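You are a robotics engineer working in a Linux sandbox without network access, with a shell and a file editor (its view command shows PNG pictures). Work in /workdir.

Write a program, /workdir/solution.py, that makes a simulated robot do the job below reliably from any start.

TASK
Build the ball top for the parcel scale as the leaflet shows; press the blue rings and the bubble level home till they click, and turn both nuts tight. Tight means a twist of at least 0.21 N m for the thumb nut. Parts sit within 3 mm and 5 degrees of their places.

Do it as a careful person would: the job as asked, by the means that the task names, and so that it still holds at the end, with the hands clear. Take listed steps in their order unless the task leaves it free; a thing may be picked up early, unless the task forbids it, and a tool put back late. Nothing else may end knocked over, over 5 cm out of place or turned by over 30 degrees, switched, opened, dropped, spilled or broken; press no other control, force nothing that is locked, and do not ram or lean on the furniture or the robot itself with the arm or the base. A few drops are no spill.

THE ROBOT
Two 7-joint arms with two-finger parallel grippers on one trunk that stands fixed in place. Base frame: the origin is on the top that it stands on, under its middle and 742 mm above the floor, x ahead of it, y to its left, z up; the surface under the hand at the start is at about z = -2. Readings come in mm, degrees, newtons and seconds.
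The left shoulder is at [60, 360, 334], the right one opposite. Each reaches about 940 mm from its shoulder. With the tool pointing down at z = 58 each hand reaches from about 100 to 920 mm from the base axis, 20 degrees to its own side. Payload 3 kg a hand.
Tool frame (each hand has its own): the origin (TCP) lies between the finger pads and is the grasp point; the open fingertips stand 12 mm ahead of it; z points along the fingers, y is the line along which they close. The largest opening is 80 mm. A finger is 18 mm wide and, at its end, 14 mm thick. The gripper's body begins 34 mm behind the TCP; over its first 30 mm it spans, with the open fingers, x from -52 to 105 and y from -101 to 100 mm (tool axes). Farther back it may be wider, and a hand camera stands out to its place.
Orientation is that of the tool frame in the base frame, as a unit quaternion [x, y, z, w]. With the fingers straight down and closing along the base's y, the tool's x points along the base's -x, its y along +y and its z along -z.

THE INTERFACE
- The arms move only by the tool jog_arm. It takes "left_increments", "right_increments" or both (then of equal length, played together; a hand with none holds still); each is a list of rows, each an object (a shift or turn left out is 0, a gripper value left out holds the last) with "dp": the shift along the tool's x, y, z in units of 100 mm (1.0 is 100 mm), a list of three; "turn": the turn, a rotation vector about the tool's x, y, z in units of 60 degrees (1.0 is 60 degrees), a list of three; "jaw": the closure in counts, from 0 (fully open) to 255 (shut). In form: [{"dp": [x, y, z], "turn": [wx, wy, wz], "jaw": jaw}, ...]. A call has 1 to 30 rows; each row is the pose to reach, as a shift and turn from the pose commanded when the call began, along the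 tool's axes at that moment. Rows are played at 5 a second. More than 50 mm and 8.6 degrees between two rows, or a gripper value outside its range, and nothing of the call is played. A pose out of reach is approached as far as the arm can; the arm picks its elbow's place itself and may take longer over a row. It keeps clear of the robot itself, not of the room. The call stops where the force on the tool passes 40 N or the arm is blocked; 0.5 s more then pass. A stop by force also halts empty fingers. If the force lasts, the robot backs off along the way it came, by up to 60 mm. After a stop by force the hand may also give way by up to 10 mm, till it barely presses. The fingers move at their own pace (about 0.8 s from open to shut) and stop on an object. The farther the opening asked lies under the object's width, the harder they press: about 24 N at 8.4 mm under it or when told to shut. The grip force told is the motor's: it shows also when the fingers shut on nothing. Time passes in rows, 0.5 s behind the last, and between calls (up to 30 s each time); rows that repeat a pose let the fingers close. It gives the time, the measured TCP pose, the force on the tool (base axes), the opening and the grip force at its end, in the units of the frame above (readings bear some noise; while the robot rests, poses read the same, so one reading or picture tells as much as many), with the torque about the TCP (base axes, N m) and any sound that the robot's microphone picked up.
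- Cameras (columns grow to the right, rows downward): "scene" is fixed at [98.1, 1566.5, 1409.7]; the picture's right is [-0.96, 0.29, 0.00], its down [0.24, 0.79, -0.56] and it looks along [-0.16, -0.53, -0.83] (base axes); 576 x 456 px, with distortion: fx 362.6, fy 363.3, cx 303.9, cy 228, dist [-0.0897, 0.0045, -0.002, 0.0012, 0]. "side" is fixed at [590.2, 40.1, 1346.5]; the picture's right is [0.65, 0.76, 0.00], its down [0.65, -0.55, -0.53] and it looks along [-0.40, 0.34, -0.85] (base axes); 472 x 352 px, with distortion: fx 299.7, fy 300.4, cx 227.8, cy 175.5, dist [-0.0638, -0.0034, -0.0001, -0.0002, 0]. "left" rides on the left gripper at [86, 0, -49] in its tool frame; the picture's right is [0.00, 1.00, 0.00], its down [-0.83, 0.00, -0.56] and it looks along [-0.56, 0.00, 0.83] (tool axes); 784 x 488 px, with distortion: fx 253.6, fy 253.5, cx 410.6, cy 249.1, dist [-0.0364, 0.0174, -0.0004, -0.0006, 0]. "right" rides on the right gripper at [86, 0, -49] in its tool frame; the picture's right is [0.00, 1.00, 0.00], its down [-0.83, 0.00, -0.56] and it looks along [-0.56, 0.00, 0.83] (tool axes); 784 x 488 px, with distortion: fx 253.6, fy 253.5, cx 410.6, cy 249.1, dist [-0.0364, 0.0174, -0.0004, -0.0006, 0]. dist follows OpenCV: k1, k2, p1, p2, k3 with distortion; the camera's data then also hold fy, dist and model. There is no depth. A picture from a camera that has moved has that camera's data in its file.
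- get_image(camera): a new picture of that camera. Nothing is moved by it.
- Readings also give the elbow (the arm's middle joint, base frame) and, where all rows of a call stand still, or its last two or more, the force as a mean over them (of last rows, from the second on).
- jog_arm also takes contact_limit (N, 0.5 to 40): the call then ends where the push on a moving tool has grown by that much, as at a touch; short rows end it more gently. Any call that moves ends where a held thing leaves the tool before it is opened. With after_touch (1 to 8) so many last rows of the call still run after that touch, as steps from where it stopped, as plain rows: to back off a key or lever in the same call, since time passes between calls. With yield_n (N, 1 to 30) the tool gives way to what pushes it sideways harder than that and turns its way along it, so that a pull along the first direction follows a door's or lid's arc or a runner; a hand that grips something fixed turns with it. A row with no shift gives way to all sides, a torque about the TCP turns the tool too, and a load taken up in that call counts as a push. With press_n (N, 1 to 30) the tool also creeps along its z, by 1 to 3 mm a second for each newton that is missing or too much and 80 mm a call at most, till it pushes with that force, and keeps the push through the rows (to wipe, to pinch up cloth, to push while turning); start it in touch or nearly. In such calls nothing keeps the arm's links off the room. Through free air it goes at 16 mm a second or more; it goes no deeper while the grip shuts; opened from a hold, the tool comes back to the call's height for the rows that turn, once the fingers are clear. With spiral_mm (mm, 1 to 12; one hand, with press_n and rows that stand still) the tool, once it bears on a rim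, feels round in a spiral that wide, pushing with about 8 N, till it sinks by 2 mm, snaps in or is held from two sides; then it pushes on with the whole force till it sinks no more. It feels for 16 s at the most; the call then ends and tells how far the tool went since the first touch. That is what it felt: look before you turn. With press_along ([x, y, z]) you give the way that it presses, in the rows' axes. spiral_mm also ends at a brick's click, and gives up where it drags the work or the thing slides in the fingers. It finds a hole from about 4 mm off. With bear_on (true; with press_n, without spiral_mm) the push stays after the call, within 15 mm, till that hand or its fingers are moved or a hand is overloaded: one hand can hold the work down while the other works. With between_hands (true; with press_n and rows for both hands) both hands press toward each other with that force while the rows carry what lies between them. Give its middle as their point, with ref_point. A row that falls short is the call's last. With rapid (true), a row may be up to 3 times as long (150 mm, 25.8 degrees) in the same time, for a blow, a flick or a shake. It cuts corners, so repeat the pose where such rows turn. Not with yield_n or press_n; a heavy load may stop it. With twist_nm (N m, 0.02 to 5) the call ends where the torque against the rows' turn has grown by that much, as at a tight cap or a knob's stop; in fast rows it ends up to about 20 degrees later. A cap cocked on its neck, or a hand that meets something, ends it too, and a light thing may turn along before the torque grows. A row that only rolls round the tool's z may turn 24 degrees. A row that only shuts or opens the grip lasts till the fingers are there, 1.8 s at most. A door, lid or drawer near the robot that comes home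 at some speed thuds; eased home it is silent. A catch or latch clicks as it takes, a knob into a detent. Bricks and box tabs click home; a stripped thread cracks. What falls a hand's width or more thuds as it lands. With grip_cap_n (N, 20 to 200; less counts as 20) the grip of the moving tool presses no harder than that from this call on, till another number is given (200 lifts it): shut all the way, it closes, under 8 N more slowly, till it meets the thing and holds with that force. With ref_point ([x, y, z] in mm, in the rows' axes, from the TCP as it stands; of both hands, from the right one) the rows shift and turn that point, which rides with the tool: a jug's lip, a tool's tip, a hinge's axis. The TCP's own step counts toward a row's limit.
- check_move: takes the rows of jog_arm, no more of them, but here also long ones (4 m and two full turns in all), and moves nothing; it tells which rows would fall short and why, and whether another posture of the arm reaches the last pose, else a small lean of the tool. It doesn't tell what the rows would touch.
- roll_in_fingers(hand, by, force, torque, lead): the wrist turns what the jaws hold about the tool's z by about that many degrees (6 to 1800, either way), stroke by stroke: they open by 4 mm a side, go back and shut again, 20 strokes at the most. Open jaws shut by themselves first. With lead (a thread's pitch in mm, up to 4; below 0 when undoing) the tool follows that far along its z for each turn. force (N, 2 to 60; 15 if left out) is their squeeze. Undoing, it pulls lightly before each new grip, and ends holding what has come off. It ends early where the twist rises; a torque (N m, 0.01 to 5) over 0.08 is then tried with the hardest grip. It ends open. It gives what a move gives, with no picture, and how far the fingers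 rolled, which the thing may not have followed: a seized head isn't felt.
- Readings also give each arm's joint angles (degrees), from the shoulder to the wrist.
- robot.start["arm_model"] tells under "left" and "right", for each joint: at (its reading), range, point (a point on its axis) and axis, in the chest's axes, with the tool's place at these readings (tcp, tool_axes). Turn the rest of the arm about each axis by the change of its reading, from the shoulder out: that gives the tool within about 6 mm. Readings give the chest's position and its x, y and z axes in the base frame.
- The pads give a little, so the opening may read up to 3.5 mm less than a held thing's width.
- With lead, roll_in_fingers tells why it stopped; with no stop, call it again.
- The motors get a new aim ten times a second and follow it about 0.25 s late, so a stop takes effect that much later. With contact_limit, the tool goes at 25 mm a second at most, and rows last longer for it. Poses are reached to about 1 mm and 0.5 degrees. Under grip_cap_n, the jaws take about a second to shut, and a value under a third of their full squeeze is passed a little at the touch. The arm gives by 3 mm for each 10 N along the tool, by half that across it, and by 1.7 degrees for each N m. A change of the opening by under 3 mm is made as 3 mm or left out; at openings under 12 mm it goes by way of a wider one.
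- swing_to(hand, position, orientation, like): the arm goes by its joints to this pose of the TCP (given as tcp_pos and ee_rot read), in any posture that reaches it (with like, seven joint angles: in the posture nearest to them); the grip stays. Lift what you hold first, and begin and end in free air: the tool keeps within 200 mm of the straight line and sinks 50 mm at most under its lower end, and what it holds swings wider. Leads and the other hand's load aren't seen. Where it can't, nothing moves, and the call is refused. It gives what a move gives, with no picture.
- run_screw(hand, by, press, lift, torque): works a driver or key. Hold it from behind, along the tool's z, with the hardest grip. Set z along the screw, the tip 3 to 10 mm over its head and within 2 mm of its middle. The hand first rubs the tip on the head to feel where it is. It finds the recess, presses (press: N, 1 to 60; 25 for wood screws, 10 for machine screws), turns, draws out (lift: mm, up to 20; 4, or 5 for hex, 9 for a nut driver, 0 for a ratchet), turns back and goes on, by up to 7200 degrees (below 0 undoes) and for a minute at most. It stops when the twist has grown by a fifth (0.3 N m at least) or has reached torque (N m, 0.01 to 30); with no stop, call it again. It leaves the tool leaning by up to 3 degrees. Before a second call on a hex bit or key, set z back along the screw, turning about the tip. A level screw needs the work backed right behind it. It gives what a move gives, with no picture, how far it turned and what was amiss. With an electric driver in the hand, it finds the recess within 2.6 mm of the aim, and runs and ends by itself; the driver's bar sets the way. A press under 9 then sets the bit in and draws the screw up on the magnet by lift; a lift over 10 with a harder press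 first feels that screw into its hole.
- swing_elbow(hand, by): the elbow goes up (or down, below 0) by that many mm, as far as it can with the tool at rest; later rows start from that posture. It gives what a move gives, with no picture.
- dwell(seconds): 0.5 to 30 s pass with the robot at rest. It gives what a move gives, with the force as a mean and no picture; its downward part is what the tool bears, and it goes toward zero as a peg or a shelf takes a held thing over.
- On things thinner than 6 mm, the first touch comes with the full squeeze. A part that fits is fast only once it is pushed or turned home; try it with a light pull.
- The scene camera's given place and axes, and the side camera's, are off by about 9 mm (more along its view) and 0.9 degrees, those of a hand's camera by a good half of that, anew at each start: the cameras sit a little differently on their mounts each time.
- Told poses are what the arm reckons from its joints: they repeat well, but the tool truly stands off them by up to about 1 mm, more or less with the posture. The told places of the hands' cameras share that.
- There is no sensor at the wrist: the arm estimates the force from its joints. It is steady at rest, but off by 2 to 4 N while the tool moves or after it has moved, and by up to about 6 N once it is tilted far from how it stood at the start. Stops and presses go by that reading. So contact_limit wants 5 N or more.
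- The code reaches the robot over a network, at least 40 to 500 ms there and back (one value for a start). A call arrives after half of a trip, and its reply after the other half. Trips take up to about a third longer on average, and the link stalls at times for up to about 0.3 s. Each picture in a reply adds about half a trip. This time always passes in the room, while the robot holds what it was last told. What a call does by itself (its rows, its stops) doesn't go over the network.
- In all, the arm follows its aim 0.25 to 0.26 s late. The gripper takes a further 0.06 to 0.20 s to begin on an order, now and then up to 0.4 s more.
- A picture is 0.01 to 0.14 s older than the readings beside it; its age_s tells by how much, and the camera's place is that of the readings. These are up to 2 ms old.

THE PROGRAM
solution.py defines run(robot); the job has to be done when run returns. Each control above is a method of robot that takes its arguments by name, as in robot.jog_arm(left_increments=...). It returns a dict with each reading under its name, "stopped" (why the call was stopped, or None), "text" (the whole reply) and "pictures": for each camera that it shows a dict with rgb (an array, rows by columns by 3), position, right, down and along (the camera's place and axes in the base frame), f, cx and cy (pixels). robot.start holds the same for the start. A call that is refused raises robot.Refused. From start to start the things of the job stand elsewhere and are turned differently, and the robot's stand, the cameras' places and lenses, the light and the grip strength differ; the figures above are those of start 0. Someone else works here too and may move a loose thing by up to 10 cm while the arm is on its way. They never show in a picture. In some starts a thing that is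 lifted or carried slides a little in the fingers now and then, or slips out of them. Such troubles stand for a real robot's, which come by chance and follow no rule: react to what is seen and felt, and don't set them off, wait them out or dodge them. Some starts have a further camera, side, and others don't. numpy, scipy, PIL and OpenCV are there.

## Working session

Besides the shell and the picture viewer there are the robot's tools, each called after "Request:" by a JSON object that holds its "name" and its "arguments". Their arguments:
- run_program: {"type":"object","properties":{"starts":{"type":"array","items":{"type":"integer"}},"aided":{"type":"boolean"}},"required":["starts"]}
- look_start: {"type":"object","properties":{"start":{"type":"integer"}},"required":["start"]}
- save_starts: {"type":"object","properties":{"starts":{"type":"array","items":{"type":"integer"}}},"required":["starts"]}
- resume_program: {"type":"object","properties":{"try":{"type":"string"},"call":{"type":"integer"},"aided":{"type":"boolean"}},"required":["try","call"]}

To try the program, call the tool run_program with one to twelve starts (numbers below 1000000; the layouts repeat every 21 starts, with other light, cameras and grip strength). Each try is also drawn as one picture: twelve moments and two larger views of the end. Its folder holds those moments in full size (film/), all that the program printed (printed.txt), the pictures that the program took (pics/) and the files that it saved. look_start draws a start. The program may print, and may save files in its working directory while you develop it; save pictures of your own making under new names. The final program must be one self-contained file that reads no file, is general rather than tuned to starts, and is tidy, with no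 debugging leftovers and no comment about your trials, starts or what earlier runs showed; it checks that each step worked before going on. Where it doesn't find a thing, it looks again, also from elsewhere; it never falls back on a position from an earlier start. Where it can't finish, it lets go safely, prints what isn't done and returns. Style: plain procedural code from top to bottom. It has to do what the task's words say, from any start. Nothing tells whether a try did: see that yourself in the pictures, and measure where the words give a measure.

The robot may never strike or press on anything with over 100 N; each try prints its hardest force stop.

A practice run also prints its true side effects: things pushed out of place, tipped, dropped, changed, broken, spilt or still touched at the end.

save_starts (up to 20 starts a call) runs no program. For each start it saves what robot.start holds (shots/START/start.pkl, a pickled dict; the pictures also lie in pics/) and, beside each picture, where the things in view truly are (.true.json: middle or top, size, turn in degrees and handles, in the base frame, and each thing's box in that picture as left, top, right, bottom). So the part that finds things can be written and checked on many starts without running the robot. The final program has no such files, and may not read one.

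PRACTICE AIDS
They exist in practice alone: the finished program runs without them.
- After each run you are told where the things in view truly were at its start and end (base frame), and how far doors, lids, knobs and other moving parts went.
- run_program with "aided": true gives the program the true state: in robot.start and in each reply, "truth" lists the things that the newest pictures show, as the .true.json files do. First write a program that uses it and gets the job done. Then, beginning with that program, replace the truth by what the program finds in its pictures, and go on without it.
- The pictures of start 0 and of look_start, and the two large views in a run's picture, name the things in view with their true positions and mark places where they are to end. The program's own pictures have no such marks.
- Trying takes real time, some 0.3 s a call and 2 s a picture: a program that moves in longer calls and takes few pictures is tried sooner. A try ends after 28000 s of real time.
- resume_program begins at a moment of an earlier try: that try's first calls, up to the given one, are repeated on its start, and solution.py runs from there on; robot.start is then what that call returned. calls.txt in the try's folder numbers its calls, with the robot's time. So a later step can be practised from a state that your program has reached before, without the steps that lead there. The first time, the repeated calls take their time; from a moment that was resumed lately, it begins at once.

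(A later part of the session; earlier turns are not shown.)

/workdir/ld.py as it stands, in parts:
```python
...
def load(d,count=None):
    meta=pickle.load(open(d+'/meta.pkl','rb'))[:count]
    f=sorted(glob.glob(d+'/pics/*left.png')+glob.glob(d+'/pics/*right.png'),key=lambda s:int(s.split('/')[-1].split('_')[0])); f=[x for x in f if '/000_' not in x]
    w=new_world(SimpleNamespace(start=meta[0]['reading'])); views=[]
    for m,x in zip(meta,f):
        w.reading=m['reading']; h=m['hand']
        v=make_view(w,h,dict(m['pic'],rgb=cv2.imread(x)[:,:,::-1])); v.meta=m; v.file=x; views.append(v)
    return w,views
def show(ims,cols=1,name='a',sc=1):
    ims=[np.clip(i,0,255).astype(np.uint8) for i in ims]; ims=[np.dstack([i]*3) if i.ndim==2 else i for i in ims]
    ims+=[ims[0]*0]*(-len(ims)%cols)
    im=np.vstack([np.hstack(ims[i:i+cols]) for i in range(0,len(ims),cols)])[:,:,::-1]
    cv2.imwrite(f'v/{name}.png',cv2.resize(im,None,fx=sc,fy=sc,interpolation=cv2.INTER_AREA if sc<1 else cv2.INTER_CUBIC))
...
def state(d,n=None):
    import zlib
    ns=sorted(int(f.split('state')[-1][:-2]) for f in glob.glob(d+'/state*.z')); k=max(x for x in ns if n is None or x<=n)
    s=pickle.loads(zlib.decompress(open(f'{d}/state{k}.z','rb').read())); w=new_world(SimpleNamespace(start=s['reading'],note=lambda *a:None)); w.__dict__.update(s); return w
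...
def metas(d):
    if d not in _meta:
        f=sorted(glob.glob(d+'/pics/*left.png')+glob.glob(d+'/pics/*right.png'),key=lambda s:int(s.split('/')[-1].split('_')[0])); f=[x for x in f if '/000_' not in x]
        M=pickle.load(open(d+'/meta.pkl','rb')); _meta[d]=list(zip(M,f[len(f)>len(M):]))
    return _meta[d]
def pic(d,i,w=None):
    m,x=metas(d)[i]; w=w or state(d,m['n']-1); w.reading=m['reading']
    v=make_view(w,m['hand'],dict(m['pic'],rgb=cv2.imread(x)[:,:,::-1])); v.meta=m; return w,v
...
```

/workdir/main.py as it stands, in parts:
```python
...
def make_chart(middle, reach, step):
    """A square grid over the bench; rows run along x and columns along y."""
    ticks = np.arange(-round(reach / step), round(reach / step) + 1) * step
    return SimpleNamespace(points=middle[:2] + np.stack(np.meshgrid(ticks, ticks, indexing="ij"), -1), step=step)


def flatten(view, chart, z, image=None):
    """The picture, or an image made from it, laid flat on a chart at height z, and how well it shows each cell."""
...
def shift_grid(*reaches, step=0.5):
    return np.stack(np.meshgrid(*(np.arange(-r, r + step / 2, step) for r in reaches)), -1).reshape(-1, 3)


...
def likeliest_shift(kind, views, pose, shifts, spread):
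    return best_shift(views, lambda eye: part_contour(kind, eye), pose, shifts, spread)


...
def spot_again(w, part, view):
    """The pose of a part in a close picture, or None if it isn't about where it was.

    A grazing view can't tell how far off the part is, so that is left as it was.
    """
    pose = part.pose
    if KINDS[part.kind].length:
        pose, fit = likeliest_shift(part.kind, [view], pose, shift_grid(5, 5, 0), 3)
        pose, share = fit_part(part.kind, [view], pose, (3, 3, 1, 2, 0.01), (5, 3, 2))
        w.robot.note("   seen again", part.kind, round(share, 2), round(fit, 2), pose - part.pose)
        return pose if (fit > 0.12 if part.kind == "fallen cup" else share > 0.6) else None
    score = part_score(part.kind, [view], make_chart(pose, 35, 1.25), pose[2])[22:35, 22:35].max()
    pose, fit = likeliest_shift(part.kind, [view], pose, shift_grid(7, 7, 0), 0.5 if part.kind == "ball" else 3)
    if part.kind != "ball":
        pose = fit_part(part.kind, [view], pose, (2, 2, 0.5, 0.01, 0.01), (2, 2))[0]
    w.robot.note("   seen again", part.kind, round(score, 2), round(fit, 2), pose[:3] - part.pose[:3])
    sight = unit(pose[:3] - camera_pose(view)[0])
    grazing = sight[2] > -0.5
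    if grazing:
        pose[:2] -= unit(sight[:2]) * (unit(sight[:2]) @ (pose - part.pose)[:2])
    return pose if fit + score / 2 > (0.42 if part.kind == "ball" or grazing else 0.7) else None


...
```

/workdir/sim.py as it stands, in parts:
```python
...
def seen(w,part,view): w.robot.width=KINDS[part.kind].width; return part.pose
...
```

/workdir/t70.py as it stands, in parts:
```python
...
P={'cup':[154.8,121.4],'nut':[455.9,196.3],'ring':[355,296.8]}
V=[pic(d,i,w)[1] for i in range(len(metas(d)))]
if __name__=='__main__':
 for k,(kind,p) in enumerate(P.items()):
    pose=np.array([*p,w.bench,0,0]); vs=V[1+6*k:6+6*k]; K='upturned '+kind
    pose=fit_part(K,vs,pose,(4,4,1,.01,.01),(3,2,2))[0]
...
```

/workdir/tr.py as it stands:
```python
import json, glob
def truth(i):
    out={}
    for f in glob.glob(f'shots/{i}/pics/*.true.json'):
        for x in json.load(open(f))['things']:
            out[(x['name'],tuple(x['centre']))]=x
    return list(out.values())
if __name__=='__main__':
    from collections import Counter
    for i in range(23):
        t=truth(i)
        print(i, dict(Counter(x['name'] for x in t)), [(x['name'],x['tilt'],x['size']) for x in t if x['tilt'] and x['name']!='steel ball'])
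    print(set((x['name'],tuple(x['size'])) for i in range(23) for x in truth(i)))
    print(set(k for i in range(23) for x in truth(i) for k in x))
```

Request:
{"name": "resume_program", "arguments": {"try": "041_start22", "call": 179, "aided": true}}

```text
start 22: the program ran to its end; ended at 435 s after 87 calls; force stops 0; side effects: none; picture: runs/042_start22/film.png
truly, at the start (base frame, mm): ball top platter middle [405.0, 521.0, 27.0], turned -101.0 degrees; ball cup middle [260.0, 491.0, 10.0], turned -15.0 degrees; steel ball middle [428.0, 734.0, 6.0], turned 107.0 degrees; ball cup middle [206.0, 679.0, 10.0], turned 63.0 degrees; steel ball middle [431.0, 292.0, 6.0], turned -121.0 degrees; ball cup middle [293.0, 788.0, 10.0], turned 128.0 degrees; steel ball middle [284.0, 561.0, 6.0], turned 81.0 degrees; ball cup middle [361.0, 785.0, 10.0], turned 97.0 degrees; steel ball middle [515.0, 192.0, 6.0], turned 163.0 degrees; ball cup middle [592.0, 649.0, 10.0], turned -136.0 degrees; steel ball middle [511.0, 244.0, 6.0], turned 163.0 degrees; stop bar middle [639.0, 723.0, 7.0], turned 176.0 degrees; retaining ring middle [279.0, 363.0, 0.0], turned 88.0 degrees; retaining ring middle [283.0, 262.0, 0.0], turned -3.0 degrees; retaining ring middle [354.0, 327.0, 0.0], turned 60.0 degrees; retaining ring middle [178.0, 457.0, 0.0], turned 115.0 degrees
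truly, at the end (base frame, mm): ball top platter middle [405.0, 521.0, 27.0], turned -101.0 degrees; ball cup middle [260.0, 491.0, 10.0], turned -15.0 degrees; steel ball middle [428.0, 734.0, 6.0], turned 107.0 degrees; ball cup middle [206.0, 679.0, 10.0], turned 63.0 degrees; steel ball middle [431.0, 292.0, 6.0], turned -121.0 degrees; ball cup middle [155.0, 121.0, 10.0], turned -9.0 degrees; steel ball middle [284.0, 561.0, 6.0], turned 81.0 degrees; ball cup middle [361.0, 785.0, 10.0], turned 97.0 degrees; steel ball middle [529.0, 196.0, 6.0], turned -141.0 degrees; ball cup middle [592.0, 649.0, 10.0], turned -136.0 degrees; steel ball middle [511.0, 244.0, 6.0], turned 163.0 degrees; stop bar middle [305.0, 815.0, 7.0], turned 180.0 degrees; retaining ring middle [279.0, 363.0, 0.0], turned 88.0 degrees; retaining ring middle [283.0, 262.0, 0.0], turned -3.0 degrees; retaining ring middle [489.0, 167.0, 0.0], turned -134.0 degrees; retaining ring middle [178.0, 457.0, 0.0], turned 115.0 degrees
The ball top is built.
```

```bash
cd /workdir && grep -A1 EXP runs/042_start22/log.txt | grep -v "^--" | paste - - | cut -c1-60 | tr '\n' ';'; tail -9 runs/042_start22/log.txt | sed -e 's/  */ /g' | cut -c1-150; python - <<'E'
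from ld import *
d='runs/042_start22'; w=state('runs/040_start22',73); ims=[]
V=[pic(d,i,w)[1] for i in range(len(metas(d)))]
print([(t['centre'],t['tilt']) for v in V[5:7] for t in v.meta['truth'] if t['tilt']>5 and 'steel' not in t['name']])
show([cv2.resize(np.float32(v.rgb[170:330,330:490]),None,fx=1.4,fy=1.4,interpolation=cv2.INTER_CUBIC)*1.3 for v in V[:10]],5)
E
```

```text
EXP cup 0	76 pic 0 left;EXP cup 12	80 pic 1 left;EXP cup -12	85 pic 2 left;EXP cup 24	89 pic 3 left;EXP cup 0	93 pic 4 left;EXP nut 0	97 pic 5 left;EXP nut 12	101 pic 6 left;EXP nut -12	105 pic 7 left;EXP nut 24	109 pic 8 left;EXP nut 0	113 pic 9 left;EXP ring 0	117 pic 10 left;EXP ring 12	121 pic 11 left;EXP ring -12	125 pic 12 left;EXP ring 24	129 pic 13 left;EXP ring 0	133 pic 14 left;EXP bar [305.4 846.4  -6.4  -0.1   0. ]	saved 153;EXP bar [305.4 846.4 -6.4 -0.1 0. ]
saved 153
154 426s/89 jog_a l [304.8 846.1 95.7] F [-1 0 -2] Mz -0.2 op 0.0 q [-62 22 -1 128 1 29 -64] 
155 428s/90 jog_a l [305.2 878.7 52.7] F [-3 0 0] Mz 0.1 op 0.0 q [-64 31 -1 121 2 28 -66] 
156 430s/90 jog_a l [304.9 878.3 28.1] F [-2 0 1] Mz -0.01 op 0.0 q [-64 34 -1 120 2 25 -66] 
157 430s/91 jog_a l [305.4 838.7 28.9] F [-1 1 -1] Mz -0.04 op 0.0 q [-62 31 -1 128 2 21 -64] 
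158 432s/92 jog_a l [305.6 838.4 108.3] F [-1 0 0] Mz -0.05 op 0.0 q [-61 20 -2 130 1 30 -64] 
159 pic 16 left
160 435s/94 swing l [157.4 549.9 672.9] F [ 0 0 -1] Mz 0.04 op 0.0 q [-62 -45 0 105 0 120 0] dq 0
[([155.0, 121.0, 10.0], 180), ([155.0, 121.0, 10.0], 180)]
```

View /workdir/v/a.png

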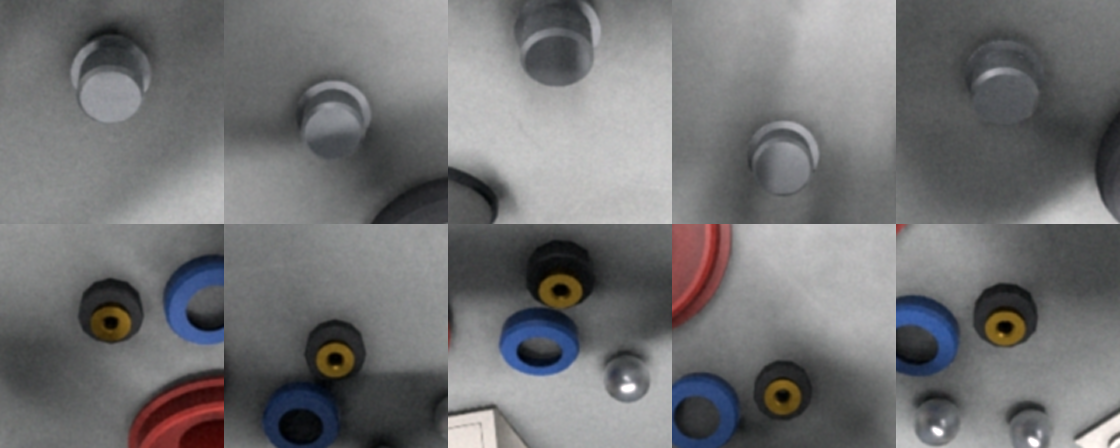

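```bash
cd /workdir && cat > t71.py <<'E'
from t70 import *
import os
V2=[pic('runs/042_start22',i,w)[1] for i in range(10)]
f='closeups.pkl'
if not os.path.exists(f):
    C=[]
    for d in ['runs/040_start%d'%i for i in (22,23,33,35,39,69)]+['runs/036_start%d'%i for i in (34,36,79)]:
        L=open(d+'/log.txt').read().split('\n'); seen={}
        for i,l in enumerate(L):
            if l.startswith('STEP'): kind=l.split()[1]; p=np.array(l[l.index('[')+1:l.index(']')].split(),float)
            if 'seen again' in l and kind in('cup','ring','nut') and float(l.split()[3])>.5:
                seen[kind]=seen.get(kind,0)+1
                if seen[kind] in(2,3): continue
                v=pic(d,int(L[i-1].split()[2]))[1]; v.meta=None; v.uncovered=None; C.append((kind,np.r_[p,0,0],v))
    pickle.dump(C,open(f,'wb'))
C=pickle.load(open(f,'rb'))
def both(kind,vs,pose): return [likeliest_shift(s,vs,pose,shift_grid(4,4,0),3)[1] for s in (kind,'upturned '+kind)]
def test(kind,rims):
    KINDS['upturned '+kind]=KINDS['upturned '+kind]._replace(rims=rims); k=list(P).index(kind); pose=np.array([*P[kind],w.bench,0,0])
    U=np.array([both(kind,[v],pose) for v in V2[5*k:5*k+5]+V[1+6*k:6+6*k]]); R=np.array([both(kind,[v],p) for kk,p,v in C if kk==kind])
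    print(kind,rims,'\n  upturned fit',U[:,1],'lead',U[:,1]-U[:,0],'\n  upright: fit min',R[:,0].min().round(2),'lead',np.sort(R[:,1]-R[:,0])[[0,len(R)//2,-3,-2,-1]])
if __name__=='__main__':
  test('cup',[(13,32,0),(19,12,1),(19,9,1),(15,12,1)])
  test('cup',[(14,31,-1),(19,12,1),(15,12,1)])
  test('cup',[(14.75,30,-1),(13.3,32,1),(19,12,1),(15,12,1)])
  test('nut',[(3.75,16,0),(8.5,16,0),(14,.5,1)])
  test('ring',[(16.3,11.5,0),(19.9,11.5,-1),(18.7,.1,1),(11.3,0,-1)])
  test('ring',[(19.9,11.5,-1),(19.3,1,1),(11.3,1,0)])
  test('ring',[(16.8,11.5,0),(19.9,11.5,-1),(11.3,0,-1),(11.3,2.5,1)])
E
python t71.py
```

```text
cup [(13, 32, 0), (19, 12, 1), (19, 9, 1), (15, 12, 1)] 
  upturned fit [0.72 0.71 0.52 0.66 0.4  0.96 0.76 0.95 0.96 0.94] lead [0.24 0.31 0.07 0.21 0.13 0.19 0.17 0.12 0.17 0.04] 
  upright: fit min 0.55 lead [-0.27 -0.09  0.07  0.09  0.13]
cup [(14, 31, -1), (19, 12, 1), (15, 12, 1)] 
  upturned fit [0.61 0.72 0.55 0.55 0.43 0.9  0.74 0.92 0.92 0.91] lead [0.12 0.32 0.09 0.11 0.16 0.13 0.15 0.09 0.13 0.01] 
  upright: fit min 0.55 lead [-0.25 -0.15  0.04  0.12  0.14]
cup [(14.75, 30, -1), (13.3, 32, 1), (19, 12, 1), (15, 12, 1)] 
  upturned fit [0.6  0.66 0.58 0.53 0.44 0.85 0.8  0.88 0.88 0.91] lead [0.12 0.26 0.12 0.08 0.17 0.08 0.22 0.05 0.08 0.01] 
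  upright: fit min 0.55 lead [-0.25 -0.11  0.04  0.04  0.11]
nut [(3.75, 16, 0), (8.5, 16, 0), (14, 0.5, 1)] 
  upturned fit [0.81 0.87 0.86 0.88 0.86 0.98 0.97 0.94 0.92 0.97] lead [0.15 0.23 0.41 0.09 0.15 0.03 0.08 0.05 0.05 0.06] 
  upright: fit min 0.83 lead [-0.59 -0.55 -0.49 -0.49 -0.49]
ring [(16.3, 11.5, 0), (19.9, 11.5, -1), (18.7, 0.1, 1), (11.3, 0, -1)] 
  upturned fit [0.79 0.81 0.81 0.82 0.81] lead [-0.09  0.06  0.08  0.15  0.05] 
  upright: fit min 0.78 lead [-0.54 -0.43 -0.35 -0.35 -0.34]
ring [(19.9, 11.5, -1), (19.3, 1, 1), (11.3, 1, 0)] 
  upturned fit [0.85 0.9  0.91 0.9  0.92] lead [-0.03  0.16  0.18  0.23  0.16] 
  upright: fit min 0.78 lead [-0.43 -0.3  -0.24 -0.23 -0.22]
ring [(16.8, 11.5, 0), (19.9, 11.5, -1), (11.3, 0, -1), (11.3, 2.5, 1)] 
  upturned fit [0.82 0.8  0.81 0.83 0.81] lead [-0.06  0.06  0.08  0.16  0.05] 
  upright: fit min 0.78 lead [-0.59 -0.43 -0.37 -0.34 -0.28]
```

```bash
cd /workdir && python - <<'E'
import glob,re,numpy as np
O=[]
for d in sorted(glob.glob('runs/0[34]*')):
    try: L=open(d+'/log.txt').read().split('\n')
    except: continue
    kind=None
    for l in L:
        if l.startswith('STEP'): kind=l.split()[1]; pitch=int(l.split('pitch')[1].split()[0])
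        m=re.search(r' op (\S+)',l)
        if kind=='cup' and m and 20<float(m[1])<36.5: O.append((float(m[1]),pitch)); kind=None
O=np.array(O); print(len(O),np.sort(O[:,0])[:12],np.percentile(O[:,0],[10,50,90]))
E
cat > t72.py <<'E'
from t71 import *
pose=np.array([*P['cup'],w.bench,0,0])
U=[(v,pose) for v in V2[:5]+V[1:6]]; R=[(v,p) for k,p,v in C if k=='cup']
rims=[(19,23,-1),(19,23,1),(19,20,1),(16,23,1),(19,12,1),(19,9,1),(15,12,1),(12.75,31.4,-1),(12.75,31.4,1),(15.7,31.9,-1),(15.7,31.9,1),(14.75,2.2,1),(14.75,30,-1)]
def row(v,p):
    KINDS['x']=KINDS['cup']._replace(rims=[(12.75,31.4,0)]); p=likeliest_shift('x',[v],p,shift_grid(1.5,1.5,0),1)[0]; o=[]
    for r in rims:
        KINDS['x']=KINDS['cup']._replace(rims=[r])
        try: o.append(likeliest_shift('x',[v],p,np.zeros((1,3)),3)[1])
        except Exception: o.append(np.nan)
    return o
A=np.array([row(*x) for x in U[:5]]); B=np.array([row(*x) for x in R])
for j,r in enumerate(rims): print(r,A[:,j],np.nanpercentile(B[:,j],[0,10,50,90,100]))
show([cv2.resize(flatten(v,make_chart(p,36,.5),p[2]+32)[0],(128,128))*1.3 for v,p in U+R[:30]],10)
E
python t72.py
```

```text
128 [30.9 30.9 31.  31.  31.  31.  31.  31.  31.  31.  31.  31. ] [31.1 31.5 32. ]
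(19, 23, -1) [0.32 0.08 0.4  0.17 0.18] [0.31 0.36 0.58 0.69 0.77]
(19, 23, 1) [0.22 0.94 0.25  nan 0.11] [0.04 0.14 0.33 0.67 0.99]
(19, 20, 1) [0.23 0.73 0.1   nan 0.31] [0.03 0.1  0.21 0.5  0.95]
(16, 23, 1) [ 0.04  0.11 -0.07   nan  0.03] [-0.09  0.14  0.35  0.74  0.98]
(19, 12, 1) [0.29 0.93 0.07  nan 0.42] [0.05 0.08 0.23 0.42 0.49]
(19, 9, 1) [0.48 0.96 0.42  nan 0.45] [0.05 0.11 0.27 0.43 0.69]
(15, 12, 1) [0.49 0.96 0.33  nan 0.48] [-0.17  0.09  0.2   0.74  0.97]
(12.75, 31.4, -1) [0.88 0.48 0.74 0.59 0.24] [0.39 0.63 0.86 0.95 0.96]
(12.75, 31.4, 1) [0.89 0.46 0.76 0.92 0.69] [0.05 0.6  0.84 0.95 0.99]
(15.7, 31.9, -1) [ 0.06 -0.    0.11 -0.02  0.03] [0.34 0.4  0.55 0.81 0.89]
(15.7, 31.9, 1) [0.63 0.8  0.71  nan 0.79] [0.34 0.38 0.65 0.91 0.97]
(14.75, 2.2, 1) [-0.01  0.12 -0.01   nan  0.36] [0.06 0.08 0.21 0.5  0.67]
(14.75, 30, -1) [0.55 0.43 0.94 0.41 0.29] [0.36 0.44 0.66 0.85 0.95]
```

View /workdir/v/a.png

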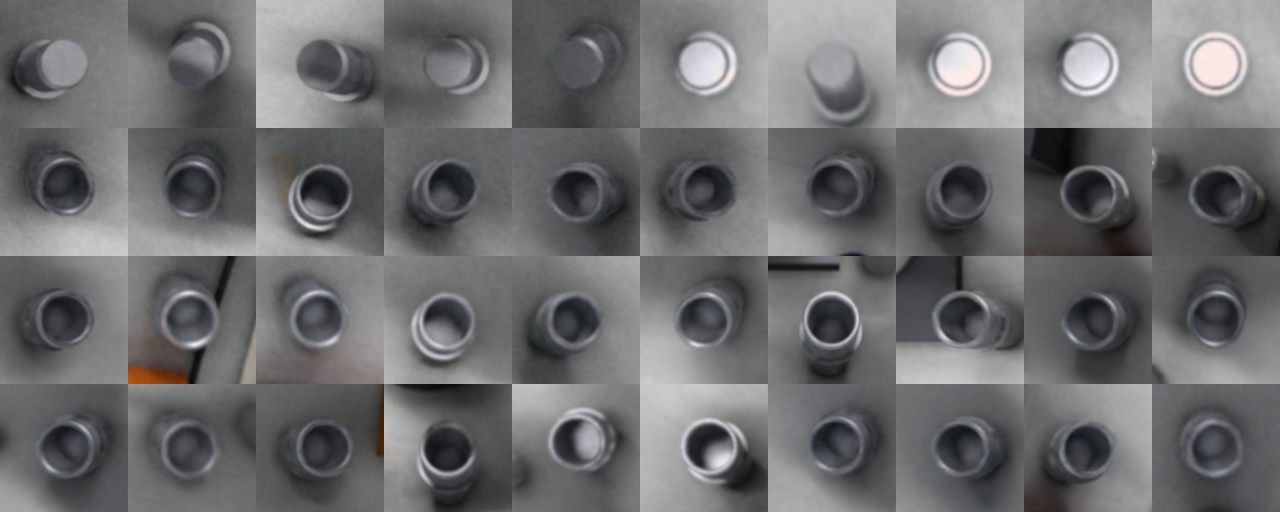

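```bash
cd /workdir && ls && wc -l src/*.py
```

```text
__pycache__
aq.sh
at.sh
balls.pkl
build.sh
c1.txt
c2.txt
cam.py
closeups.pkl
dev.py
e1.py
e2.py
ed.py
exp.py
final.py
g.sh
ld.py
lg.sh
log.py
main.py
mk.py
mont.py
pics
resume.txt
runs
s1.txt
s2.txt
shots
sim.py
sims.sh
sm.py
sol_dev.py
solution.py
src
src_bak1
src_bak2
src_bak3
src_bak4
src_bak5
start0
strip.py
t1.py
t10.py
t11.py
t12.py
t13.py
t14.py
t15.py
t16.py
t17.py
t18.py
t2.py
t20.py
t21.py
t22.py
t23.py
t24.py
t25.py
t26.py
t3.py
t30.py
t31.py
t32.py
t33.py
t34.py
t35.py
t36.py
t37.py
t38.py
t39.py
t4.py
t40.py
t41.py
t42.py
t43.py
t44.py
t45.py
t46.py
t47.py
t48.py
t49.py
t5.py
t50.py
t51.py
t52.py
t53.py
t54.py
t55.py
t56.py
t57.py
t58.py
t59.py
t6.py
t60.py
t61.py
t62.py
t63.py
t64.py
t65.py
t66.py
t67.py
t68.py
t69.py
t7.py
t70.py
t71.py
t72.py
t8.py
t9.py
tr.py
v
   115 src/00_head.py
    75 src/10_geometry.py
   248 src/20_planning.py
   122 src/30_motion.py
   280 src/40_camera.py
    59 src/50_platter.py
   168 src/55_room.py
   217 src/60_parts.py
   329 src/70_pick.py
   234 src/80_place.py
    72 src/85_shift.py
   167 src/90_run.py
  2086 total
```

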